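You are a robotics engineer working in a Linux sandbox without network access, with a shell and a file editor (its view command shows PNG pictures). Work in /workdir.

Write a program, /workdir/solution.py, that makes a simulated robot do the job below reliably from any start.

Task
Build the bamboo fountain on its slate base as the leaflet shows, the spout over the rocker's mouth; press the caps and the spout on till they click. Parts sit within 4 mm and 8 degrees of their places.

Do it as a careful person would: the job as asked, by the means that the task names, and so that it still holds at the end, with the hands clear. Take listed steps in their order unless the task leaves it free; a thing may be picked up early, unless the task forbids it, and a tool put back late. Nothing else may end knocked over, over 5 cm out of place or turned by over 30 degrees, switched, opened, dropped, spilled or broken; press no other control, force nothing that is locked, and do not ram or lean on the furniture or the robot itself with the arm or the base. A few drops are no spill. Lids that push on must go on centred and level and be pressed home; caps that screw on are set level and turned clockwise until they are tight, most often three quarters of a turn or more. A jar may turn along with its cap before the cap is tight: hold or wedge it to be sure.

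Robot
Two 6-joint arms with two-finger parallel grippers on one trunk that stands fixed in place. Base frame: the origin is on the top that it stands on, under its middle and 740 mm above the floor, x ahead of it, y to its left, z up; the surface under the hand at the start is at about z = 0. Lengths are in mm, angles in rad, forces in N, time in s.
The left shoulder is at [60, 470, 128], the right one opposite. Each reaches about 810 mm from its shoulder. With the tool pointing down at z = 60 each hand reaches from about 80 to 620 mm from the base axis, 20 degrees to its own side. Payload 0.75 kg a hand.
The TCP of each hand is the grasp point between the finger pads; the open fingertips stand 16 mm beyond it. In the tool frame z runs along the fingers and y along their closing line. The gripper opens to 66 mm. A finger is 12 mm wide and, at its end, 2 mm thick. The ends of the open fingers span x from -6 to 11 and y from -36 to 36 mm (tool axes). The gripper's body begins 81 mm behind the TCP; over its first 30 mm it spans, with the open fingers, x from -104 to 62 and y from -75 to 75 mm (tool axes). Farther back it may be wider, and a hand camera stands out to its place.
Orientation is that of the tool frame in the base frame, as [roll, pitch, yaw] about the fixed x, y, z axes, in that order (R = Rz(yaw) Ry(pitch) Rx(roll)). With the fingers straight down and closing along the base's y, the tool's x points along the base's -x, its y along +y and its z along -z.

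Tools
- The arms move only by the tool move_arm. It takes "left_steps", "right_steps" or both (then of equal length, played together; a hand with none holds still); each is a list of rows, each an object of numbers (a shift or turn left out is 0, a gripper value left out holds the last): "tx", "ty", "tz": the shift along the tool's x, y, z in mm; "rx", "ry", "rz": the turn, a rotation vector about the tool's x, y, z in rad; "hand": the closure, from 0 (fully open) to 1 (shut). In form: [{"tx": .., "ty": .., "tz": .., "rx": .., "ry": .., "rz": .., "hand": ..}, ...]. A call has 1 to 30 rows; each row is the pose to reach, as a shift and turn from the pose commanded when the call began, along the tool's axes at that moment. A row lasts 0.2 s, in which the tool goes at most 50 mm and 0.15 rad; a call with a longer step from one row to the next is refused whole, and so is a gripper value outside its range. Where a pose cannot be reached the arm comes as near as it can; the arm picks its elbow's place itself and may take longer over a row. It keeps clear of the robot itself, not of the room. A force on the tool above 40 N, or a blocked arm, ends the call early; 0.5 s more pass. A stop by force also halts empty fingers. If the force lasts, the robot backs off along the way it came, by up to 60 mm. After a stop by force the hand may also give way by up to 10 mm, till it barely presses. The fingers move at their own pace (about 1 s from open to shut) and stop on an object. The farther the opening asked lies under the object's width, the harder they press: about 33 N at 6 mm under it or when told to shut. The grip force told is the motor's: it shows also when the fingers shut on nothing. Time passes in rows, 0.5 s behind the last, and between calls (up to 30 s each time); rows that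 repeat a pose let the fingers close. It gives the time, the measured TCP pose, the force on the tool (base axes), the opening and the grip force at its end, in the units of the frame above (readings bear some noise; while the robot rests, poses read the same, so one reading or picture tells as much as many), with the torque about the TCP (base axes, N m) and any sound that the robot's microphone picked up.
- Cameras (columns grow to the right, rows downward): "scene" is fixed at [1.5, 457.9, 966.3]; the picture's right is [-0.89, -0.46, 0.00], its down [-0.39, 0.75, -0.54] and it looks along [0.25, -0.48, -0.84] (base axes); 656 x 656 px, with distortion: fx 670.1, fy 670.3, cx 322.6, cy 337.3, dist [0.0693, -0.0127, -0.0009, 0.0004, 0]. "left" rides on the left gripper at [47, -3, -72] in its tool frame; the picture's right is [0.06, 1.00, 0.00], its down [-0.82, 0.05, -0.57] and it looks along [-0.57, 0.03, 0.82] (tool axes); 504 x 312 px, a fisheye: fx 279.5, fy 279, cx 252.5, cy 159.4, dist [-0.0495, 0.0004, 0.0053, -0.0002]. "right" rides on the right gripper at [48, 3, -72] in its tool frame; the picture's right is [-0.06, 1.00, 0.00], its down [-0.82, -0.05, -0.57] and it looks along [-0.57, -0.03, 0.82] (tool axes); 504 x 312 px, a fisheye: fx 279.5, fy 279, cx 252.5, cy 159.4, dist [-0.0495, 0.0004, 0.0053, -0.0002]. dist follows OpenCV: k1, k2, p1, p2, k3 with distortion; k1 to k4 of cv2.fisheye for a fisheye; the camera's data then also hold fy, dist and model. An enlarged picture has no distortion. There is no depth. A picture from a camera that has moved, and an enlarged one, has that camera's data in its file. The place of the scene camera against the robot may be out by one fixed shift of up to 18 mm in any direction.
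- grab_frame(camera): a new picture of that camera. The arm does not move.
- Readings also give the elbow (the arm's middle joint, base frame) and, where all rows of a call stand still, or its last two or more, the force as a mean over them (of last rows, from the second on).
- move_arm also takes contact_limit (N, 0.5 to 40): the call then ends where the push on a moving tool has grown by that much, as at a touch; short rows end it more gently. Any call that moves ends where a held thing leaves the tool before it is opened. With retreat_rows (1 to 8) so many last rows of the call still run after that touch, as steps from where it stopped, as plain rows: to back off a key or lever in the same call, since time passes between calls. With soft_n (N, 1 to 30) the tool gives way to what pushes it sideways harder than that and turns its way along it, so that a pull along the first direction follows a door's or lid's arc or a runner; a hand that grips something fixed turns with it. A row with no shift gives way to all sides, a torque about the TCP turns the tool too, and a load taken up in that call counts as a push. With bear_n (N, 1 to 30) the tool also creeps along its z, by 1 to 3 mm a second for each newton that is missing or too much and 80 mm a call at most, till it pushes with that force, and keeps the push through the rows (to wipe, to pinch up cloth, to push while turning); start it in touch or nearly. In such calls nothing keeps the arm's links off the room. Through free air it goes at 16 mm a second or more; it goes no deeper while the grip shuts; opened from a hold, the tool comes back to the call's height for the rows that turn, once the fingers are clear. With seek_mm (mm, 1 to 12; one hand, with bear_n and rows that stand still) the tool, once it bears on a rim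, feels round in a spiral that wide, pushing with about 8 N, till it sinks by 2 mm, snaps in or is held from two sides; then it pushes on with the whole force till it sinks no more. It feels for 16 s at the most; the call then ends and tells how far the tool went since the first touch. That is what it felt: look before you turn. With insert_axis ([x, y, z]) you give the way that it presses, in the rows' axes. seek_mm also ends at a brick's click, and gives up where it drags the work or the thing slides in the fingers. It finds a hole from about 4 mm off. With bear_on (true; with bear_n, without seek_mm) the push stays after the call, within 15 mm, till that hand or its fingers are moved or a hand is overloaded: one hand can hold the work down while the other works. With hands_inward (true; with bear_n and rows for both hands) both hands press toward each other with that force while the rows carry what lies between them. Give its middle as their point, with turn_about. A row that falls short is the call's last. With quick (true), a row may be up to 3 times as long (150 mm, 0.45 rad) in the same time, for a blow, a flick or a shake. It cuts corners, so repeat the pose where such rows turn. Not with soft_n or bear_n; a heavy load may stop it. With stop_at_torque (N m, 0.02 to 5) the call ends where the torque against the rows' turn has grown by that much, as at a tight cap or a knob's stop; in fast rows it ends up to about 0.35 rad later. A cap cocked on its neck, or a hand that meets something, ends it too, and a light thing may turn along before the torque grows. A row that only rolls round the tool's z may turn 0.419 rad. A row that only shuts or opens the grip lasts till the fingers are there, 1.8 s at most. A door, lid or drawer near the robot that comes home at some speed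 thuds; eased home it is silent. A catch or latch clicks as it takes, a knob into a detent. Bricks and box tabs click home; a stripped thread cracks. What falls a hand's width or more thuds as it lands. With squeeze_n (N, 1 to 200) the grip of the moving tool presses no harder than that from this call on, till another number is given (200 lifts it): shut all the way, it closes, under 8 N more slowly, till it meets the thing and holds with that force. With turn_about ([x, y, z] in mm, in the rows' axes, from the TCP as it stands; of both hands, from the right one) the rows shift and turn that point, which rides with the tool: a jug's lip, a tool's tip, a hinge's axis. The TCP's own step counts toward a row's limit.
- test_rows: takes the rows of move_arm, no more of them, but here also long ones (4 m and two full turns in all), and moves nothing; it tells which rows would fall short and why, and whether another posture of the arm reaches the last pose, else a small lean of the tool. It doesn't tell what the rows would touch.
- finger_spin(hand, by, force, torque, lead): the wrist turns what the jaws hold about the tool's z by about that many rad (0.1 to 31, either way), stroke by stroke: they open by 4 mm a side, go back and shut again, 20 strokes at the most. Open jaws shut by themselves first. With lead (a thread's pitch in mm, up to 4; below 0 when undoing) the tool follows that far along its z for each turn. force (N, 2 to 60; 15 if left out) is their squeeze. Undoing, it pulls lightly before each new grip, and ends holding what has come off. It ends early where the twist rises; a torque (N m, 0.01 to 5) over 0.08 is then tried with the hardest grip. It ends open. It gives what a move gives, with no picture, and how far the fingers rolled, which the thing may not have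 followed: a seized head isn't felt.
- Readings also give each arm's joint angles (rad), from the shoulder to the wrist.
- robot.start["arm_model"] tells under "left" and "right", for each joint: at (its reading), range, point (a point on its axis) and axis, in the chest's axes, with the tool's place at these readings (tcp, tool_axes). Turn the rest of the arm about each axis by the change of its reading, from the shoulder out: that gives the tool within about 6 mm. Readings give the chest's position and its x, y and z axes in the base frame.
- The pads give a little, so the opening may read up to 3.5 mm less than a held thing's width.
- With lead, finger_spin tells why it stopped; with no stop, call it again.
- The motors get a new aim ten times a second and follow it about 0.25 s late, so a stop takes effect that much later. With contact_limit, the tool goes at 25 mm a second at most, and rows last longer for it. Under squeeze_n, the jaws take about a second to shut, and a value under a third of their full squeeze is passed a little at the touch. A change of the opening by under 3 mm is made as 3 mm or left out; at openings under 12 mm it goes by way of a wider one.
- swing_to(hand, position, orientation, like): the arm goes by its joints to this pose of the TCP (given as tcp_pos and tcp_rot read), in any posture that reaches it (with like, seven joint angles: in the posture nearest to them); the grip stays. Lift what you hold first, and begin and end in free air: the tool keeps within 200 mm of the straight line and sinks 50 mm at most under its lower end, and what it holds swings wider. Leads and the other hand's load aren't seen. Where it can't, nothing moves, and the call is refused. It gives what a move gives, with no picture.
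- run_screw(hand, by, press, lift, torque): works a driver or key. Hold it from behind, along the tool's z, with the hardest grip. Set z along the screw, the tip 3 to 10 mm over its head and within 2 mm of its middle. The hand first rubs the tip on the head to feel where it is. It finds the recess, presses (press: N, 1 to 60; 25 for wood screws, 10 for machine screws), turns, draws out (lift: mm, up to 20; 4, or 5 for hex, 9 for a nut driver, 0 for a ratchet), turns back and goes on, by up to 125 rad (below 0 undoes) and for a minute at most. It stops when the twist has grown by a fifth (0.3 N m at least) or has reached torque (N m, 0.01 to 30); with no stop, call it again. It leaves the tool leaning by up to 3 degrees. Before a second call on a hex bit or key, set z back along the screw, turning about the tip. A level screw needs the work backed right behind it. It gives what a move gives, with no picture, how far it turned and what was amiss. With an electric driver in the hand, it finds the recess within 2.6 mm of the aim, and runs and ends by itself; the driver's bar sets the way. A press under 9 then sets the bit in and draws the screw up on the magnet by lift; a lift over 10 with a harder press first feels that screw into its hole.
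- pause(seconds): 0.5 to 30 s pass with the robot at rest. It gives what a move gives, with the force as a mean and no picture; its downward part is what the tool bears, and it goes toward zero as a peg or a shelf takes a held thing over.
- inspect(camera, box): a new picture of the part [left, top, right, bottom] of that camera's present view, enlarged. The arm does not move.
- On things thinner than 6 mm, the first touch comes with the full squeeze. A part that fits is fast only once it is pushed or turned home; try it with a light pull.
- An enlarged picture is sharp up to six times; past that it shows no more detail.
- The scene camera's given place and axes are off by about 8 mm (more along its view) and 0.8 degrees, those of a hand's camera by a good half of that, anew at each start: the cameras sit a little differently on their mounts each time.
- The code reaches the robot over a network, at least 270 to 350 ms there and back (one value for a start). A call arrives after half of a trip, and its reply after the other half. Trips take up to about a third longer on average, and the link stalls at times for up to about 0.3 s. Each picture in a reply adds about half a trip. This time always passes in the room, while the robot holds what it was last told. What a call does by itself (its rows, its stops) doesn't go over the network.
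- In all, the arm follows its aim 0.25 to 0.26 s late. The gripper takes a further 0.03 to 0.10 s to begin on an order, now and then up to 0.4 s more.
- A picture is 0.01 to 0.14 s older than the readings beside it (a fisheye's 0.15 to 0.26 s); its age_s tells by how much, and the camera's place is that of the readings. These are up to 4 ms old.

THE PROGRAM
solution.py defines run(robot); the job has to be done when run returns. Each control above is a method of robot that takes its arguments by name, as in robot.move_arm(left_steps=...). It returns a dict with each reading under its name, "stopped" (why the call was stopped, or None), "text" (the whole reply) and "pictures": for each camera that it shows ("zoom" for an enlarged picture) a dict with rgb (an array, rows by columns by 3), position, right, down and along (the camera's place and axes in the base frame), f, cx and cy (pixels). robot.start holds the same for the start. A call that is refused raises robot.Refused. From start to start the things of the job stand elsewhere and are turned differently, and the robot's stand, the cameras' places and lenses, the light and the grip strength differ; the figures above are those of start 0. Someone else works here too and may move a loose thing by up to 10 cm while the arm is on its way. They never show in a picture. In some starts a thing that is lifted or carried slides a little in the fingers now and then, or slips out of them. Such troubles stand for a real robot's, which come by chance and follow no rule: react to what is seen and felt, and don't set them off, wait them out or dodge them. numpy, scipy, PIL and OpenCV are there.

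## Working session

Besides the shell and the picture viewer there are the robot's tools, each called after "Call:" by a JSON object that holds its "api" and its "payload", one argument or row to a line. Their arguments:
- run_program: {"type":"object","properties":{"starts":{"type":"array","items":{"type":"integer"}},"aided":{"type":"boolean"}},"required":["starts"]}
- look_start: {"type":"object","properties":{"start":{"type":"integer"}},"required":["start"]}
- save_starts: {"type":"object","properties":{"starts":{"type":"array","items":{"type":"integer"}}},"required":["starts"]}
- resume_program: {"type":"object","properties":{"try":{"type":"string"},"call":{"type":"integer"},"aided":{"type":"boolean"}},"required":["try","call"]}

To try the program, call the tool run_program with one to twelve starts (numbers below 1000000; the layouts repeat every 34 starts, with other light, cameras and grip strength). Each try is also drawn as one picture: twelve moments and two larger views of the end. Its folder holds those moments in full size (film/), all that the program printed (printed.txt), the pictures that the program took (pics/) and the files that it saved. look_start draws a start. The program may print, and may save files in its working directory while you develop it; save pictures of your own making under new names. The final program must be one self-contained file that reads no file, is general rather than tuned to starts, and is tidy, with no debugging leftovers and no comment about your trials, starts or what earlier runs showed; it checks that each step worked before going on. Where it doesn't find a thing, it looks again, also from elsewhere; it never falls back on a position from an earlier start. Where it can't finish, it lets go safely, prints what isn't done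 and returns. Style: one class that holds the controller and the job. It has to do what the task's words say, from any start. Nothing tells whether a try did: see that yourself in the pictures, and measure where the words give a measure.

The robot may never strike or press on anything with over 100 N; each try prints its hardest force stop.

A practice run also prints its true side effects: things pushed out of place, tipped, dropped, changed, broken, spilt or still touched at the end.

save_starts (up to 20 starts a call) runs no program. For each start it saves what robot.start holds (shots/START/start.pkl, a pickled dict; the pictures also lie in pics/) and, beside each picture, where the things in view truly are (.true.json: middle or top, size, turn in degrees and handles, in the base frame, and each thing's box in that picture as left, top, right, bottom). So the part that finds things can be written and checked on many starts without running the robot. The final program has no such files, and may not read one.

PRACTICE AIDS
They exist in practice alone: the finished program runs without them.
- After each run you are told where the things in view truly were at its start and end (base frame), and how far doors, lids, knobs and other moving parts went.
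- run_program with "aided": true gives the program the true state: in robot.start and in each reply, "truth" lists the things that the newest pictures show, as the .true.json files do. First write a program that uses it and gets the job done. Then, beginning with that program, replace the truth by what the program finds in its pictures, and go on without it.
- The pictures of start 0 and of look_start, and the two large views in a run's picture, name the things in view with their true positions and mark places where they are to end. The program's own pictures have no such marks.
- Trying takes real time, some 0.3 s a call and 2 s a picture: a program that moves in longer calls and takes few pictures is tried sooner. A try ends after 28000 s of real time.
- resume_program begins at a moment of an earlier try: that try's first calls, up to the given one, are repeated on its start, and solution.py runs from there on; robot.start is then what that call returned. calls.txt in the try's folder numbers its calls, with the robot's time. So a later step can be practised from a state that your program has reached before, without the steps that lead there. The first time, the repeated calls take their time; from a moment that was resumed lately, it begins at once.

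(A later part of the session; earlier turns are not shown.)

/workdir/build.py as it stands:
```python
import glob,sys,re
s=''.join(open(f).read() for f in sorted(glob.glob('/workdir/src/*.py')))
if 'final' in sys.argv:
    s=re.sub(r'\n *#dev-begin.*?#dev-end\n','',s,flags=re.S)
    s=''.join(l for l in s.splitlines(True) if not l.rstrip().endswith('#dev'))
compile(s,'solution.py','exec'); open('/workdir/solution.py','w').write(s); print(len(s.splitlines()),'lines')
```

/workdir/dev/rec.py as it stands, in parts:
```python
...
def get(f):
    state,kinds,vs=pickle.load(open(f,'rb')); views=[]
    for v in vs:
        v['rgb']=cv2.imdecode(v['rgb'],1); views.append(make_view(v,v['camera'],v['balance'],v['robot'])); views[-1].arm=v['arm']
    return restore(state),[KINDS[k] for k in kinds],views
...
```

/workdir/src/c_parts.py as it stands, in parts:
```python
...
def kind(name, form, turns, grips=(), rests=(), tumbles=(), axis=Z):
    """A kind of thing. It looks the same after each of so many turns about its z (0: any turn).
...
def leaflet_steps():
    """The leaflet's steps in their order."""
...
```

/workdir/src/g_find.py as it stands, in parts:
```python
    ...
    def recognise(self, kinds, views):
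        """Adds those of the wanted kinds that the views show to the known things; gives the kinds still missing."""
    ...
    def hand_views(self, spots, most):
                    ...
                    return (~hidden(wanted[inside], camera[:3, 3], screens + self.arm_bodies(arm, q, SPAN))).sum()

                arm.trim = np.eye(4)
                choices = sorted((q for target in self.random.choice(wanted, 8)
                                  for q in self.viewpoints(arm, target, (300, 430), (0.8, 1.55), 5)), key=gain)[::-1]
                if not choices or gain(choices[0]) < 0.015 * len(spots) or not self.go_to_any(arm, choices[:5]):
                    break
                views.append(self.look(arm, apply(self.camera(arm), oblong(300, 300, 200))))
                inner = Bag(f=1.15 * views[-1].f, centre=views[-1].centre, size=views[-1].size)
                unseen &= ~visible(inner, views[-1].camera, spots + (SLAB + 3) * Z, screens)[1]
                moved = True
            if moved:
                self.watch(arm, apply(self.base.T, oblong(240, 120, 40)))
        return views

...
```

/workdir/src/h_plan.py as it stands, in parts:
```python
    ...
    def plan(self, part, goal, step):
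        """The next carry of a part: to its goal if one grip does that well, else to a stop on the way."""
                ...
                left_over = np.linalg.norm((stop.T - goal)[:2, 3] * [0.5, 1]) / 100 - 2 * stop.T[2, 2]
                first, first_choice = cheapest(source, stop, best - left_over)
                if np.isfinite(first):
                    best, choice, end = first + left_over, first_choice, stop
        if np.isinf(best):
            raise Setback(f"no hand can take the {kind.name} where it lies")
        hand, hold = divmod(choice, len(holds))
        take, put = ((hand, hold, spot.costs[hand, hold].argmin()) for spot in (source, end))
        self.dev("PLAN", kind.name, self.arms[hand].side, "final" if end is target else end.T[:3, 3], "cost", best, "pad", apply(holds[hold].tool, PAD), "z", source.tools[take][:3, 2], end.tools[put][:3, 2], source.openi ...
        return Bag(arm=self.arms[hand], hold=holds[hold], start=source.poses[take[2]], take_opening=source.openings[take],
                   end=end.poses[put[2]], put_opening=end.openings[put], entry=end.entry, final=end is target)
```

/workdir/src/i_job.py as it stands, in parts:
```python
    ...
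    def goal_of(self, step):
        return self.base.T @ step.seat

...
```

```bash
cd /workdir && cat src/i_job.py src/y_dev.py src/z_run.py dev/rec.py dev/show.py
```

```text
    # ------------------------------------------------------------ close looks

    def close_views(self, points, border=14):
        return [view for view in (self.look(arm, points, border) for arm in (None, *self.arms)) if view]

    def close_fit(self, views, form, place, spread, without, worker=None, tries=1):
        """Fits a shape, and the base with it, to the views of all cameras.

        place(x, trim) is its pose for the six parameters x and a correction of the working hand's pose."""
        about = self.tool(worker)[:3, 3] if worker else None
        aims = [apply(view.camera, [0, 0, np.linalg.norm(place(np.zeros(6), np.eye(4))[:3, 3] - view.camera[:3, 3])]) for view in views]
        slack = [[0.5] * 3 + [0.0003] * 3 if view.arm is None else [2.0] * 3 + [0.004] * 3 for view in views]
        full_spread = spread_of(np.ones(6), [1.5] * 3, [0.005] * 3, *slack)
        full_spread[:6, :6] = spread

        def trim(x):
            return nudged(np.eye(4), x[6:12], about) if worker else np.eye(4)

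        def poses(x):
            cameras = [trim(x) @ view.camera if worker and view.arm is worker else nudged(view.camera, v, aim)
                       for view, aim, v in zip(views, aims, x[12:].reshape(-1, 6))]
            T = place(x[:6], trim(x))
            return [(camera, T) for camera in cameras] + [(camera, self.base.T) for camera in cameras]

        def run(start, reaches):
            screens = self.standing(without, self.base) + [(form, poses(start)[0][1], reaches[0] / 2 + 1)]
            pairs = [(view, form, self.standing(without)) for view in views] + [(view, BASE.form, screens) for view in views]
            result = fit(pairs, poses, full_spread, reaches, start)
            lines = result.lines[:len(views)]
            result.pairs = pairs  #dev
            result.T, result.trim, result.seen = result.poses[0][1], trim(result.x), sum(line.seen for line in lines)
            result.match = sum(line.match * line.seen for line in lines) / (result.seen + 5)
            return result

        best = None
        for attempt in range(tries):
            start = np.zeros(len(full_spread))
            start[:6] = self.random.multivariate_normal(np.zeros(6), spread) * min(attempt, 2)
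            result = run(start, (10, 6, 3.5, 2))
            if best is None or result.match > best.match:
                best = result
            if best.match > 0.8:
                break
        return run(best.x, (2, 1.5))

    def locate(self, part, T, worker, seated=False):
        """Looks closely at a part that should rest at T; gives its pose, or None if it is not there."""
        kind, middle = part.kind, apply(T, part.kind.form.centre)
        points = apply(T, kind.form.points)
        views = self.close_views(np.vstack([points, oblong(70, 70, SLAB, *middle[:2])]) if seated else points, 22)
        spread = spread_of([3, 3, 4], [0.08] * 3) if seated else spread_of([5, 5, 1], [0.04, 0.04, 0.1])
        if kind.turns and kind is not RAIL:
            spread[3:, 3:] += 0.05 * np.outer(T[:3, :3] @ kind.axis, T[:3, :3] @ kind.axis)
        result = self.close_fit(views, kind.form, lambda x, _: nudged(T, x, middle), spread, part, worker, 5)
        shown, fill = np.array([filled(view, camera, kind.form, result.T, self.standing(part))
                                for view, (camera, _) in zip(views, result.poses)]).T
        self.dev_show("locate " + kind.name, views, result, result.pairs)  #dev
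        self.dev("    moved", apply(result.T, kind.form.centre) - middle, np.degrees(result.x[3:6]), "trim", result.x[6:9], "fill", fill, "match", result.match)  #dev
        if result.match < 0.6 or shown @ fill < 0.55 * shown.sum():
            return None
        if worker:
            worker.trim = result.trim @ worker.trim
        return result.T

    def locate_load(self, arm):
        """Measures how the part lies in the fingers and where the hand is against the base."""
        kind, tool, grip = arm.held.kind, self.tool(arm), arm.grip
        points = apply(tool @ grip, kind.form.points)
        views = self.close_views(np.vstack([points, oblong(70, 70, SLAB, *points.mean(0)[:2])]))
        spread = spread_of([4, 1, 4], [0.03, 0.15, 0.03])
        if kind.turns:
            spread[3:, 3:] += 0.02 * np.outer(grip[:3, :3] @ kind.axis, grip[:3, :3] @ kind.axis)
        result = self.close_fit(views, kind.form, lambda x, trim: trim @ tool @ nudged(grip, x, PAD), spread, arm.held, arm, 10)
        self.dev_show("load " + kind.name, views, result, result.pairs)  #dev
        self.dev("    grip", result.x[:3], np.degrees(result.x[3:6]), "trim", result.x[6:9], np.degrees(result.x[9:12]), "tip", (result.T - tool @ grip)[:3, 3], "match", result.match)  #dev
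        if result.match < 0.55:
            return False
        arm.trim, arm.grip = result.trim @ arm.trim, nudged(grip, result.x[:6], PAD)
        return True

    def find_again(self, parts, near):
        self.things = [thing for thing in self.things if not any(thing is part for part in parts)]
        self.dev("FIND AGAIN", [part.kind.name for part in parts], near)  #dev
        self.search([part.kind for part in parts], near)

    def check_table(self):
        """Finds anew the loose things that the scene camera no longer shows at their places; tells if all were there."""
        loose = [thing for thing in self.things if thing.kind.grips and not thing.built]
        view = self.look(None, np.array([apply(thing.T, thing.kind.form.centre) for thing in loose]), 70) if loose else None
        shares = [filled(view, view.camera, thing.kind.form, thing.T, self.standing(thing)) for thing in loose] if view else []
        gone = [thing for thing, (shown, fill) in zip(loose, shares) if shown > 0.6 and fill < 0.35]
        for thing in gone:
            self.find_again([thing], thing.T[:3, 3])
        return not gone

    # ------------------------------------------------------------ handling parts

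    def grip(self, arm, opening):
        self.play(arm, [arm.command], opening)

    def relax(self, arm):
        self.play(arm, [self.command_for(arm, arm.q, np.zeros(6))])

    def take(self, part, carry):
        """Grips a part and lifts it clear; tells False if it or another thing has been moved meanwhile."""
        arm, hold = carry.arm, carry.hold
        self.travel(arm, self.posture(arm, backed(carry.start @ hold.tool, STANDOFF)), SPAN)
        T = self.locate(part, carry.start, arm)
        if T is None:
            self.find_again([part], apply(part.T, part.kind.form.centre))
            return False
        part.T = T
        if not alike(part.kind, T, carry.start, 7, 0.2) or not self.check_table():
            return False
        tool = T @ hold.tool
        tool = raised(tool, max(0, 2 - apply(tool, hand_points(carry.take_opening)[0])[:, 2].min()))
        self.slide(arm, backed(tool, 45), opening=carry.take_opening)
        self.settle(arm, backed(tool, 40), tolerance=1.2)
        self.slide(arm, backed(tool, 2), 12)
        self.settle(arm, tool, tolerance=0.7)
        grip = inv(self.tool(arm)) @ T
        self.grip(arm, 0)
        self.dev("  gripped", part.kind.name, arm.opening, "of", hold.width, self.reply[arm.side + "_finger_force"], self.dev_miss); self.dev_miss.clear()  #dev
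        if not -5 < arm.opening - hold.width < 3:
            raise Setback(f"the fingers missed the {part.kind.name}")
        arm.held, arm.grip, arm.width = part, pose(-apply(grip @ hold.tool, PAD)[1] * Y) @ grip, arm.opening
        self.follow(arm, self.line(arm, self.tool(arm), raised(self.tool(arm), 38), 8)[0] or [arm.q], 12, free=False)
        return True

    def check_load(self, arm):
        if arm.opening < arm.width - 6:
            raise Setback(f"the {arm.held.kind.name} slipped out of the fingers")

    def load_pose(self, arm):
        return self.tool(arm) @ arm.grip

    def tool_for(self, arm, T):
        """The tool pose that puts the held part at T."""
        return T @ inv(arm.grip)

    def align(self, arm, T, tip, tolerance):
        """Brings the held part to a pose, most exactly at one of its points, by sight."""
        for _ in range(4):
            self.settle(arm, self.tool_for(arm, T), apply(arm.grip, tip), 0.6 * tolerance)
            self.check_load(arm)
            seen = self.locate_load(arm)
            miss = apply(self.load_pose(arm), tip) - apply(T, tip)
            self.dev("    align", miss, np.degrees(offset(arm.held.kind, self.load_pose(arm), T)[1]), self.dev_miss); self.dev_miss.clear()  #dev
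            if not seen or np.linalg.norm(miss * [1, 1, 0.3]) < tolerance and alike(arm.held.kind, self.load_pose(arm), T, 9, 0.03 * tolerance):
                break

    def lower(self, arm, goal, catches, beyond=3.0):
        """Lowers the held part straight down to its goal, feeling its way at the heights where it may catch.

        Gives the height above the goal at which it came to a stand."""
        top = self.tool(arm)
        height = start = self.load_pose(arm)[2, 3] - goal[2, 3]
        while True:
            free = min([height - catch - 2 for catch in catches if height > catch - 6] + [height - 2, 18])
            height = max(height - max(free, 3.5), -beyond)
            q = self.posture(arm, raised(top, height - start))
            if q is None:
                raise Setback(f"the {arm.side} arm cannot reach")
            self.follow(arm, [q], 25, free=False)
            reached = self.load_pose(arm)[2, 3] - goal[2, 3]
            self.dev_miss.append((round(float(height), 1), *np.round(self.load_pose(arm)[:3, 3] - goal[:3, 3], 1).tolist()))  #dev
            if height <= -beyond or reached - height > 4:
                self.dev("    lower", self.dev_miss); self.dev_miss.clear()  #dev
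                return reached

    def push(self, arm, point, forces):
        """Bears straight down at a point with growing force; tells whether it clicked."""
        top = self.tool(arm)
        for force in forces:
            q = self.posture(arm, raised(top, self.tool(arm)[2, 3] - top[2, 3]))
            if q is None:
                break
            frames = chain(np.zeros(3), q + arm.errors[:6])
            load = torques(frames, apply(frames.tool @ inv(top), point), -force * Z)
            command = self.command_for(arm, q, np.tanh(load * GIVE / 0.01)) + GIVE * load
            self.play(arm, np.linspace(arm.command, command, 3)[1:])
            self.dev("    push", force, self.tool(arm)[:3, 3] - top[:3, 3], self.reply[arm.side + "_force"])  #dev
            if "click" in self.reply["text"]:
                return True
        return False

    def let_go(self, arm, opening):
        """Opens the fingers and backs away along them."""
        self.relax(arm)
        if arm.held:
            arm.held.T, arm.held = self.load_pose(arm), None
        self.grip(arm, opening)
        self.follow(arm, self.line(arm, self.tool(arm), backed(self.tool(arm), STANDOFF), 8)[0] or [arm.q], 16)
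        self.grip(arm, SPAN)

    def put(self, carry, step):
        """Carries the held part over its goal and sets it in."""
        arm, goal, kind = carry.arm, carry.end, carry.arm.held.kind
        tip = np.zeros(3) if carry.entry else kind.form.centre
        catches = [carry.entry]
        if carry.final and kind is RAIL:
            tip, catches = apply(inv(goal) @ self.base.T, [*CANE_HOLES[0], goal[2, 3]]), [carry.entry - 18 * k for k in range(4)]
        if carry.final and kind is ROCKER:
            goal = goal @ pose(R=rot(-0.04 * Y))
        arm.trim = np.eye(4)
        self.travel(arm, self.posture(arm, self.tool_for(arm, raised(goal, carry.entry + 22))))
        self.check_load(arm)
        self.locate_load(arm)
        for attempt in range(4):
            self.settle(arm, self.tool_for(arm, raised(goal, carry.entry + 10)), apply(arm.grip, tip), 1.5)
            self.align(arm, raised(goal, carry.entry + 4), tip, 0.7 if carry.entry else 2.0)
            height = self.lower(arm, goal, catches, 3.0 if carry.entry else 2.0)
            if carry.final and step.clicks and height < carry.entry - 3:
                step.clicked = self.push(arm, goal[:3, 3], (10, 16, 22, 28, 33))
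                break
            if 2 < height and min(abs(height - catch) for catch in catches) > 3.5:
                self.push(arm, goal[:3, 3], (8, 14))
                height = self.load_pose(arm)[2, 3] - goal[2, 3]
            if height < 2.5 or attempt == 3:
                break
            self.slide(arm, raised(self.tool(arm), carry.entry + 10 - height), 12, free=False)
        self.let_go(arm, carry.put_opening)

    def goal_of(self, step):
        return self.base.T @ step.seat

    def advance(self, step):
        """Makes one carry toward a step's end, and checks it."""
        kind, goal = step.kind, self.goal_of(step)
        parts = [thing for thing in self.things if thing.kind is kind and not thing.built]
        if not parts:
            if self.search([kind]):
                raise Setback(f"the {kind.name} was not found")
            return
        part = min(parts, key=lambda thing: np.linalg.norm((thing.T - goal)[:3, 3]))
        part.doubt = 0.02 + 0.3 * step.setbacks
        carry = self.plan(part, goal, step)
        arm, tools = carry.arm, [T @ carry.hold.tool for T in (carry.start, carry.end)]
        busy = [arm.q] + [self.posture(arm, T) for T in (*(backed(tool, STANDOFF) for tool in tools), *tools, raised(tools[1], carry.entry + 4))]
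        self.watch(self.other(arm), apply(raised(carry.end, carry.entry + 4), kind.skin[::6]), [q for q in busy if q is not None])
        if not self.take(part, carry):
            return
        self.put(carry, step)
        T = self.locate(part, part.T, arm, seated=carry.entry > 0)
        if T is None:
            self.find_again([part], part.T[:3, 3])
            raise Setback(f"the {kind.name} did not stay where it was put")
        part.T = T
        self.dev("RESULT", kind.name, (inv(self.base.T) @ T)[:3, 3], offset(kind, T, carry.end))  #dev
        if carry.final:
            if not alike(kind, T, goal, 6, 0.11):
                raise Setback(f"the {kind.name} does not sit in its place")
            part.built, step.part = True, part

    def recover(self):
        """Frees the hands after a setback."""
        for arm in self.arms:
            part = arm.held
            if part or self.tool(arm)[2, 3] < CRUISE_HEIGHT:
                self.let_go(arm, min(arm.opening + 20, SPAN))
            if part:
                self.find_again([part], part.T[:3, 3])

    def build(self):
        self.steps = leaflet_steps()
        self.survey()
        for step in self.steps:
            step.setbacks = 0
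            for _ in range(6):
                try:
                    self.advance(step)
                except Setback as setback:
                    self.dev("SETBACK", setback)  #dev
                    step.setbacks += 1
                    self.recover()
                if step.part or step.setbacks > 1:
                    break
        for arm in self.arms:
            self.watch(arm, apply(self.base.T, oblong(240, 120, 40)))
        print("not done:", [step.kind.name for step in self.steps if not step.part])

    #dev-begin
    dev_miss = []
    dev_count = 0

    def dev(self, *a):
        import time
        np.set_printoptions(precision=3, suppress=True, linewidth=220)
        print("[%6.1f c%4.0f]" % (self.reply["time_s"], time.process_time()), *[round(float(k), 2) if isinstance(k, (float, np.floating)) else k for k in a],
              file=open("log.txt", "a"))

    def dev_reply(self, arm):
        extra = [l for l in self.reply["text"].split("\n") if not l.startswith(("time_s", "left_", "right_", "left joints allow", "right joints allow", "chest", "stops so far", "hardest press"))]
        if extra or self.reply["stopped"]:
            self.dev("   reply:", arm.side, self.reply["stopped"], extra, arm.q)

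    def dev_show(self, name, views, result, pairs=None):
        self.dev_count += 1
        ims = []
        for k, view in enumerate(views):
            im = view.rgb.copy()
            for l in ([result.lines[k]] if pairs is None else [l for l, p in zip(result.lines, pairs) if p[0] is view]):
                if len(l.at):
                    ok = ((abs(l.offset) < np.maximum(1.2, .6 * l.zoom)[:, None]) * l.strength).max(1) > .1
                    u = (l.pixels + .5).astype(int)
                    im[u[:, 1], u[:, 0]] = np.where(ok[:, None], [0, 255, 255], [255, 0, 0])
            ims.append(cv2.copyMakeBorder(im, 0, 656 - len(im), 0, 0, 0))
        cv2.imwrite("v%03d_%s.jpg" % (self.dev_count, name.replace(" ", "_")), np.hstack(ims)[:, :, ::-1], [cv2.IMWRITE_JPEG_QUALITY, 92, cv2.IMWRITE_JPEG_SAMPLING_FACTOR, cv2.IMWRITE_JPEG_SAMPLING_FACTOR_444])
        self.dev("  v%03d" % self.dev_count, name, " ".join("%.2f/%d" % (l.match, l.seen) for l in result.lines[:4]), "strain", result.strain)

    def dev_findings(self, findings):
        self.dev("  findings", len(findings))
        self.last_findings = findings

    def dev_found(self, f):
        self.dev("found", f.kind.name, np.round(apply(f.T, f.kind.form.centre), 1), "z", np.round(f.T[:3, 2], 2), "fill", f.fill, "match", f.match, "shown", f.shown)

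    def dev_state(self):
        import copy
        return {k: v for k, v in vars(self).items() if k not in ("robot", "things", "base", "last_findings", "reply", "steps")}, \
            [dict(vars(t), kind=t.kind.name) for t in self.things]

    def dev_dump(self, kinds, views):
        import pickle
        self.dev_count += 1
        pickle.dump((self.dev_state(), [k.name for k in kinds],
                     [dict(rgb=cv2.imencode(".png", v.rgb)[1], f=v.f, cx=v.centre[0] + .35, cy=v.centre[1] + .35, camera=v.camera, balance=v.balance, arm=v.arm, robot=[(f, v.camera @ T, m) for f, T, m in v.robot]) for v in views]),
                    open("search%03d.pkl" % self.dev_count, "wb"))
    #dev-end


def run(robot):
    FountainBuilder(robot).build()
from util import *
import os,time,json
os.system('python /workdir/build.py >/dev/null') if 'nobuild' not in sys.argv else 0
G={}; exec(compile(open('/workdir/solution.py').read(),'/workdir/solution.py','exec'),G); globals().update({k:v for k,v in G.items() if k[0]!='_'})
KINDS={k.name:k for k in CANES+[POST,ROCKER,SPOUT,COLUMN,COLLAR,CAP,BOWL,STONE,RAIL,BASE,HOLDER,LEAFLET]}
def restore(state):
    b=FountainBuilder.__new__(FountainBuilder); vars(b).update(state[0]); b.reply={'time_s':0}
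    b.things=[Bag(**dict(t,kind=KINDS[t['kind']])) for t in state[1]]; b.base=b.things[0]; b.dev=lambda *a:None
    return b
def get(f):
    state,kinds,vs=pickle.load(open(f,'rb')); views=[]
    for v in vs:
        v['rgb']=cv2.imdecode(v['rgb'],1); views.append(make_view(v,v['camera'],v['balance'],v['robot'])); views[-1].arm=v['arm']
    return restore(state),[KINDS[k] for k in kinds],views
def drawn(v,things=()):
    im=v.rgb.copy()
    for c,L in (((255,255,0),v.robot),((255,0,255),[(t.kind.form,inv(v.camera)@t.T,0) for t in things])):
      for f,T,m in L:
        for s in f.solids:
            P=apply(T,s.points)
            if P[:,2].min()>10: cv2.polylines(im,[cv2.convexHull(project(v,P).round().astype(np.int32))],True,c,1)
    return im
def desc(f): return '%-13s'%f.kind.name+str(np.round(apply(f.T,f.kind.form.centre)))+str(np.round(f.T[:3,2],2))+' fill %.2f match %.2f shown %.1f worth %.0f'%(f.fill,f.match,f.shown,f.worth)
if __name__=='__main__':
    b,kinds,views=get(sys.argv[1]); F=[]
    b.dev_findings=F.append; b.dev_found=lambda f:print('FOUND',desc(f))
    import cProfile,pstats; p=cProfile.Profile(); p.enable()
    b.recognise([k for k in kinds if not k.grips],views); print([k.name for k in b.recognise([k for k in kinds if k.grips],views)])
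    p.disable()
    if 'prof' in sys.argv: pstats.Stats(p).sort_stats('tottime').print_stats(8)
    for f in [f for L in F for f in L if any(a in f.kind.name for a in sys.argv[2:])][:12]: print(desc(f))
    sheet([drawn(v,b.things) for v in views][:24],6,size=330)
from util import *
# show.py run cols size n1 n2 ...
run,cols,size=sys.argv[1:4]
d=glob.glob(f'/workdir/runs/{run.replace("_","_start")}')[0]
sheet([cv2.imread(glob.glob(f'{d}/v{int(n):03d}_*')[0])[:,:,::-1] for n in sys.argv[4:]],int(cols),size=int(size) or None,gain=1.15)
```

```bash
cd /workdir && sed -i 's/inner = Bag(f=1.15 \* views\[-1\].f, centre=views\[-1\].centre, size=views\[-1\].size)/inner = Bag(**dict(vars(views[-1]), f=1.15 * views[-1].f))/' src/g_find.py && grep -n "inner = Bag" src/g_find.py && python build.py && ls runs runs/010_start1 | head -60
```

```text
155:                inner = Bag(**dict(vars(views[-1]), f=1.15 * views[-1].f))
1793 lines
runs:
001_start0
003_start0
004_start0
004_start15
004_start5
005_start5
006_start5
007_start0
007_start5
008_start0
008_start1
009_start1
010_start1

runs/010_start1:
calls.txt
film
film.png
log.txt
pics
printed.txt
solution.py
v001_base.jpg
v002_leaflet.jpg
v003_sight.jpg
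v004_sight.jpg
v005_sight.jpg
v006_sight.jpg
v007_sight.jpg
v008_sight.jpg
v009_sight.jpg
v010_sight.jpg
v011_sight.jpg
v012_sight.jpg
v013_sight.jpg
v014_sight.jpg
v015_sight.jpg
v016_sight.jpg
v017_sight.jpg
v018_sight.jpg
v019_sight.jpg
v020_sight.jpg
v021_sight.jpg
v022_sight.jpg
v023_sight.jpg
v024_sight.jpg
```

View /workdir/start0/pics/000_scene.png

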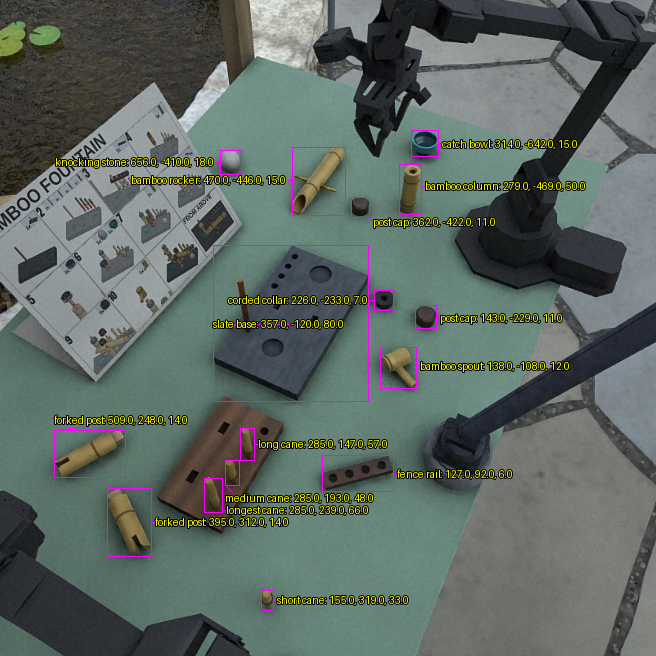

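```bash
cd /workdir && ls runs/009_start1/*.pkl runs/010_start1/*.pkl; cat > dev/plantest.py <<'E'
from rec import *
b,kinds,views=get(sys.argv[1]); b.dev_findings=lambda f:None; b.dev_found=lambda f:None
b.recognise([k for k in kinds if not k.grips],views); print([k.name for k in b.recognise([k for k in kinds if k.grips],views)])
b.floor=0
np.set_printoptions(precision=2,suppress=True,linewidth=200)
b.dev=lambda *a:print(*[round(float(k),2) if isinstance(k,float) else k for k in a])
for step in leaflet_steps():
    goal=b.goal_of(step)
    for _ in range(3):
        part=min([t for t in b.things if t.kind.name==step.kind.name and not t.built],key=lambda t:np.linalg.norm((t.T-goal)[:3,3])); part.doubt=.02
        t=time.time()
        try: c=b.plan(part,goal,step)
        except Setback as e: print(e); part.built=True; break
        print('     %.1fs'%(time.time()-t)); part.T=c.end
        if c.final: part.built=True; break
E
cd dev; OMP_NUM_THREADS=1 python plantest.py $(ls ../runs/009_start1/*.pkl | tail -1)
```

```text
runs/009_start1/search036.pkl
runs/009_start1/search037.pkl
[]ls: cannot access 'runs/010_start1/*.pkl': No such file or directory
Traceback (most recent call last):
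  File "/workdir/dev/plantest.py", line 12, in <module>
    try: c=b.plan(part,goal,step)
           ~~~~~~^^^^^^^^^^^^^^^^
  File "/workdir/solution.py", line 1440, in plan
    (best, choice), end = cheapest(source, target), target
                          ~~~~~~~~^^^^^^^^^^^^^^^^
  File "/workdir/solution.py", line 1436, in cheapest
    if checked(a, choice) and checked(b, choice):
       ~~~~~~~^^^^^^^^^^^
  File "/workdir/solution.py", line 1426, in checked
    cost, spot.openings[key] = self.room_at(self.arms[hand], spot.tools[key], holds[hold].width, spot.entry + 25, obstacles)
                                                             ~~~~~~~~~~^^^^^
IndexError: index 30 is out of bounds for axis 1 with size 24
```

```bash
cd /workdir && sed -i 's/spot.tools\[key\]/spot.tools[key[1:]]/; s/source.tools\[take\]/source.tools[take[1:]]/; s/end.tools\[put\]/end.tools[put[1:]]/' src/h_plan.py && cd dev; OMP_NUM_THREADS=1 python plantest.py $(ls ../runs/009_start1/*.pkl | tail -1)
```

```text
[]
PLAN short cane left final cost 0.13 pad [ 0.  0. 52.] z [ 0.26 -0.01 -0.97] [ 0.13 -0.23 -0.97] 30 30
     0.0s
PLAN medium cane left final cost 0.14 pad [ 0.  0. 70.] z [ 0.06 -0.21 -0.97] [ 0.18 -0.18 -0.97] 30 30
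     0.1s
PLAN long cane left final cost 0.08 pad [ 0.  0. 88.] z [ 0.25  0.07 -0.97] [ 0.18 -0.18 -0.97] 30 30
     0.0s
PLAN longest cane left final cost 0.08 pad [  0.   0. 106.] z [ 0.22 -0.14 -0.96] [ 0.18 -0.18 -0.97] 30 30
     0.0s
PLAN rail left final cost 0.89 pad [ 0.  0. 10.] z [ 0.17 -0.31 -0.94] [-0.   -0.26 -0.97] 42 42
     0.2s
PLAN column left final cost 0.15 pad [ 0.  0. 86.] z [ 0.1  -0.24 -0.96] [ 0.22 -0.13 -0.97] 48 48
     0.1s
PLAN collar left final cost 0.01 pad [ 0.  0. 10.] z [-0.   -0.01 -1.  ] [-0. -0. -1.] 53 53
     0.1s
PLAN stone right final cost 0.02 pad [ 0.  0. 19.] z [-0.03 -0.06 -1.  ] [-0. -0. -1.] 57 57
     0.1s
PLAN bowl right final cost 0.81 pad [ 0.  0. 23.] z [-0.71  0.03 -0.71] [ 0.5   0.5  -0.71] 66.0 66.0
     0.1s
PLAN post left final cost 1.23 pad [ 0.  0. 72.] z [ 0.29 -0.63 -0.72] [ 0.61 -0.36 -0.71] 46 46
     0.4s
PLAN post left final cost 0.89 pad [ 0.  0. 72.] z [-0.08 -0.7  -0.71] [ 0.71 -0.01 -0.71] 46 46
     0.2s
PLAN rocker right final cost 0.1 pad [32.  0.  1.] z [-0.    0.01 -1.  ] [ 0.    0.25 -0.97] 48 48
     0.1s
PLAN cap right final cost 1.36 pad [ 0.  0. 12.] z [-0.12  0.48 -0.87] [ 0.48  0.13 -0.87] 54 54
     0.3s
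PLAN cap right final cost 0.32 pad [ 0.  0. 12.] z [ 0.24  0.07 -0.97] [ 0.18  0.18 -0.97] 54 54
     0.1s
PLAN spout left [508.4  130.84  16.36] cost 2.07 pad [ 0.  0. 37.] z [ 0.33 -0.04 -0.94] [-0.18 -0.18 -0.97] 48 48
     2.7s
PLAN spout left [508.4  130.84  16.36] cost 2.06 pad [ 0.  0. 37.] z [-0.18 -0.18 -0.97] [-0.18 -0.18 -0.97] 48 48
     3.0s
PLAN spout left [508.4  130.84  16.36] cost 2.06 pad [ 0.  0. 37.] z [-0.18 -0.18 -0.97] [-0.18 -0.18 -0.97] 48 48
     2.7s
```

Call:
{"api": "run_program", "payload": {
  "starts": [1]
}}

```text
start 1: the program ran to its end; ended at 1958 s after 1140 calls; force stops 1, the hardest at 40 N; side effects: none; picture: runs/011_start1/film.png
truly, at the start (base frame, mm): catch bowl middle [322.0, -335.0, 15.0], turned 59.0 degrees; knocking stone middle [205.0, -50.0, 18.0], turned -3.0 degrees; forked post middle [538.0, 450.0, 14.0], turned 174.0 degrees; forked post middle [532.0, 138.0, 14.0], turned -155.0 degrees; bamboo rocker middle [467.0, -215.0, 15.0], turned -117.0 degrees; bamboo column middle [276.0, -103.0, 50.0], turned -158.0 degrees; corded collar middle [217.0, 43.0, 7.0], turned 17.0 degrees; medium cane middle [284.0, 438.0, 48.0], turned -110.0 degrees; long cane middle [268.0, 394.0, 57.0], turned -110.0 degrees; longest cane middle [300.0, 481.0, 66.0], turned -110.0 degrees; fence rail middle [475.0, 349.0, 6.0], turned 83.0 degrees; post cap middle [330.0, -408.0, 11.0], turned -2.0 degrees; post cap middle [270.0, -207.0, 11.0], turned -159.0 degrees; bamboo spout middle [153.0, 226.0, 12.0], turned -89.0 degrees; slate base middle [357.0, 80.0, 80.0], turned -90.0 degrees; bamboo holder middle [309.0, 404.0, 11.0], turned -110.0 degrees
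truly, at the end (base frame, mm): catch bowl middle [350.0, 159.0, 30.0], turned -131.0 degrees; knocking stone middle [350.0, -22.0, 33.0], turned -44.0 degrees; forked post middle [302.0, 68.0, 64.0], turned 92.0 degrees; forked post middle [384.0, 70.0, 60.0], turned 90.0 degrees; bamboo rocker middle [328.0, 52.0, 94.0], turned -90.0 degrees; bamboo column middle [406.0, 146.0, 72.0], turned -134.0 degrees; corded collar middle [407.0, 146.0, 129.0], turned 31.0 degrees; short cane middle [412.0, -38.0, 39.0], turned 17.0 degrees; medium cane middle [412.0, -12.0, 48.0], turned 179.0 degrees; long cane middle [412.0, 13.0, 57.0], turned -166.0 degrees; longest cane middle [412.0, 40.0, 66.0], turned -167.0 degrees; fence rail middle [413.0, 1.0, 53.0], turned 90.0 degrees; post cap middle [351.0, 22.0, 33.0], turned -103.0 degrees; post cap middle [380.0, 64.0, 114.0], turned 88.0 degrees; bamboo spout middle [503.0, 180.0, 12.0], turned 136.0 degrees; bamboo holder middle [309.0, 403.0, 11.0], turned -110.0 degrees
not done: ['cap', 'cap', 'spout']
```

```bash
cd /workdir && grep -n PLAN runs/011_start1/log.txt | cut -c1-200; sed -n '/PLAN short cane/,/PLAN long cane/p' runs/011_start1/log.txt | cut -c1-330
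```

```text
47:[ 408.1 c  36] PLAN short cane left final cost 0.14 pad [ 0.  0. 52.] z [ 0.257 -0.049 -0.965] [ 0.128 -0.225 -0.966] 30 30
63:[ 483.6 c  37] PLAN medium cane left final cost 0.11 pad [ 0.  0. 70.] z [ 0.222  0.133 -0.966] [ 0.182 -0.184 -0.966] 30 30
79:[ 555.8 c  40] PLAN long cane left final cost 0.08 pad [ 0.  0. 88.] z [ 0.261 -0.027 -0.965] [ 0.128 -0.225 -0.966] 30 30
101:[ 649.2 c  43] PLAN longest cane left final cost 0.07 pad [  0.   0. 106.] z [ 0.261  0.011 -0.965] [ 0.128 -0.225 -0.966] 30 30
123:[ 735.9 c  46] PLAN rail left final cost 0.26 pad [ 0.  0. 10.] z [-0.031 -0.255 -0.966] [-0.002 -0.259 -0.966] 42 42
136:[ 808.2 c  48] PLAN column left final cost 0.18 pad [ 0.  0. 86.] z [ 0.086 -0.244 -0.966] [ 0.128 -0.225 -0.966] 48 48
158:[ 916.0 c  51] PLAN collar left final cost 0.02 pad [ 0.  0. 10.] z [-0.005  0.    -1.   ] [-0. -0. -1.] 53 53
171:[ 963.6 c  53] PLAN stone right final cost 0.02 pad [ 0.  0. 19.] z [ 0.002  0.005 -1.   ] [-0. -0. -1.] 57 57
193:[1057.6 c  61] PLAN bowl right final cost 0.79 pad [ 0.  0. 23.] z [-0.405 -0.579 -0.708] [ 0.504  0.496 -0.707] 66.0 66.0
215:[1140.2 c  64] PLAN post left final cost 1.0 pad [ 0.  0. 72.] z [ 0.29  -0.641 -0.71 ] [ 0.707 -0.005 -0.707] 46 46
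234:[1243.5 c  67] PLAN post left final cost 0.89 pad [ 0.  0. 72.] z [-0.073 -0.697 -0.713] [ 0.707 -0.005 -0.707] 46 46
250:[1318.2 c  69] PLAN rocker right final cost 0.16 pad [32.  0.  1.] z [ 0.021 -0.    -1.   ] [ 0.002  0.247 -0.969] 48 48
276:[1423.0 c  73] PLAN cap right final cost 1.3 pad [ 0.  0. 12.] z [-0.346  0.359 -0.867] [ 0.484  0.126 -0.866] 54 54
301:[1736.1 c  91] PLAN cap right final cost 1.36 pad [ 0.  0. 12.] z [ 0.01  -0.498 -0.867] [ 0.484  0.126 -0.866] 54 54
322:[1871.7 c 105] PLAN spout left [508.397 130.844  16.355] cost 2.02 pad [ 0.  0. 37.] z [ 0.217 -0.018 -0.976] [-0.174 -0.192 -0.966] 48 48
[ 408.1 c  36] PLAN short cane left final cost 0.14 pad [ 0.  0. 52.] z [ 0.257 -0.049 -0.965] [ 0.128 -0.225 -0.966] 30 30
[ 424.0 c  36]   v027 locate short cane 1.00/7 0.86/98 1.00/152 0.71/75 strain 1.71
[ 424.0 c  36]     moved [-0.292 -1.37   0.34 ] [-0.198 -0.047  0.796] trim [-0.266 -0.319 -1.008] fill [0.    0.8   0.959] match 0.93
[ 434.4 c  36]   gripped short cane 10.4 of 12 33.3 [[0.4, -2.4, -8.0], [-0.1, 1.0, -1.7], [0.8, -0.4, -1.9], [-0.5, 0.1, 0.5]]
[ 441.9 c  36]   v028 load short cane 1.00/87 0.89/70 0.99/82 1.00/193 strain 2.4
[ 441.9 c  36]     grip [ 0.445 -0.169  1.041] [-0.335  0.295 -0.031] trim [-0.019 -0.107 -0.296] [-0.076  0.03  -0.084] tip [-0.163  0.247 -1.41 ] match 0.94
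[ 456.5 c  37]   v029 load short cane 1.00/92 0.85/67 1.00/78 1.00/195 strain 2.35
[ 456.5 c  37]     grip [-0.569  0.394 -0.013] [ 0.047 -0.22   0.147] trim [ 0.606  0.385 -0.171] [-0.07   0.088  0.086] tip [ 1.216 -0.148 -0.004] match 0.94
[ 456.5 c  37]     align [ 2.774 -1.996  8.353] 0.9 [[1.2, 1.4, -6.1], [0.0, -0.4, 6.6], [1.5, -2.5, 5.0], [0.4, 0.0, -0.3], [0.4, 0.0, -6.3], [0.8, -0.7, 3.8], [0.7, -0.6, 0.8], [-0.4, 1.0, -3.0], [1.7, -2.9, 3.4], [-0.5, 1.3, -3.0], [1.0, -0.9, 3.6]]
[ 466.8 c  37]   v030 load short cane 1.00/88 0.87/70 1.00/80 1.00/179 strain 2.31
[ 466.8 c  37]     grip [ 0.571 -0.342 -0.172] [0.103 0.351 0.167] trim [ 0.02   0.126 -0.421] [-0.047 -0.03   0.002] tip [-0.742  0.676 -0.405] match 0.94
[ 466.8 c  37]     align [-0.254 -0.342 -0.007] 0.37 [[-2.8, 2.0, -8.4], [-0.1, 0.4, -2.1], [0.0, -1.1, -1.8], [-0.4, -0.4, -1.9], [-0.4, -0.4, -1.9], [1.8, 0.1, -1.2], [-1.7, 0.5, 0.2]]
[ 476.1 c  37]     lower [(16.5, -0.8, 0.4, 15.0), (13.0, -0.3, -0.2, 14.8), (9.5, -0.6, 0.3, 9.0), (2.0, -0.7, 0.4, 2.1), (-1.5, -0.4, 0.1, 0.1), (-3.0, -0.6, 0.3, -0.5)]
[ 483.6 c  37]   v031 locate short cane 1.00/96 0.98/68 0.96/89 1.00/160 strain 2.45
[ 483.6 c  37]     moved [ 0.276 -0.52   0.254] [ 0.082 -0.26  -0.669] trim [-0.454 -0.063  0.64 ] fill [0.988 0.938 0.99 ] match 0.96
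[ 483.6 c  37] RESULT short cane [118.649  62.191   5.847] (np.float64(0.6496563916420629), np.float64(0.002087072582183353))
[ 483.6 c  37] PLAN medium cane left final cost 0.11 pad [ 0.  0. 70.] z [ 0.222  0.133 -0.966] [ 0.182 -0.184 -0.966] 30 30
[ 496.8 c  38]   v032 locate medium cane 0.94/84 0.99/82 1.00/8 1.00/16 strain 2.84
[ 496.8 c  38]     moved [-0.317 -0.358  0.097] [ 0.171 -0.133  0.977] trim [-0.379 -0.563 -0.723] fill [0.997 0.949 0.604] match 0.94
[ 508.2 c  38]   gripped medium cane 10.4 of 12 33.0 [[1.7, 0.1, -3.4], [-0.7, -0.8, 0.3], [1.9, -0.3, -0.8], [0.5, -0.6, 0.5], [0.3, -0.5, 0.5]]
[ 516.4 c  39]   v033 load medium cane 1.00/113 0.91/91 0.94/116 0.95/527 strain 2.42
[ 516.4 c  39]     grip [ 0.392 -0.076  0.395] [-0.469  1.979 -0.243] trim [-0.388 -0.446 -0.551] [-0.087  0.088 -0.127] tip [-2.112  1.613 -0.993] match 0.94
[ 532.2 c  39]   v034 load medium cane 1.00/115 0.90/90 0.97/100 0.98/467 strain 2.44
[ 532.2 c  39]     grip [-0.291  0.192  0.103] [ 0.158 -0.03  -0.078] trim [ 0.527  0.848 -0.341] [ 0.051  0.028 -0.042] tip [ 0.716  0.659 -0.354] match 0.94
[ 532.2 c  39]     align [ 0.322  0.983 -1.331] 0.35 [[3.3, -0.6, -14.6], [1.7, 1.0, -2.2], [1.1, 1.9, -2.4], [-0.6, 0.2, -5.7], [-0.2, 0.8, -1.9], [-0.2, 0.8, -7.9], [1.6, 0.3, -0.7], [0.5, 0.6, -1.0], [-2.2, 0.6, -1.3], [-0.1, -0.6, 0.4], [0.2, -0.1, -3.2], [0.7, -1.7, 1.2]]
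[ 537.7 c  39]   v035 load medium cane 1.00/112 0.89/90 0.93/111 0.98/471 strain 2.33
[ 537.7 c  39]     grip [ 0.035 -0.383  0.324] [-0.084  0.012 -0.044] trim [ 0.029 -0.116  0.805] [-0.086  0.034  0.085] tip [-0.201 -0.481  0.486] match 0.93
[ 537.7 c  39]     align [-0.12  -0.422  1.444] 0.07 [[-0.3, -1.0, 1.3], [-0.4, -0.7, -2.0], [-0.8, 0.0, -1.0], [-0.1, -0.1, -1.0]]
[ 548.3 c  39]     lower [(17.9, -0.5, 0.1, 15.8), (14.4, 0.5, 0.5, 15.8), (10.9, 1.2, -0.9, 13.8), (7.4, 0.6, -1.0, 7.1), (2.0, 0.4, -1.5, 4.5), (-1.5, 0.4, -0.7, 1.4), (-3.0, 0.9, -1.8, -0.6)]
[ 555.8 c  40]   v036 locate medium cane 0.99/119 0.98/88 0.96/107 0.96/476 strain 2.35
[ 555.8 c  40]     moved [-0.575  0.989 -0.763] [0.513 0.559 1.204] trim [-0.654 -0.208 -0.497] fill [0.98  0.929 0.92 ] match 0.96
[ 555.8 c  40] RESULT medium cane [92.201 61.795  5.971] (np.float64(0.3201054994565959), np.float64(0.005147973579225607))
[ 555.8 c  40] PLAN long cane left final cost 0.08 pad [ 0.  0. 88.] z [ 0.261 -0.027 -0.965] [ 0.128 -0.225 -0.966] 30 30
```

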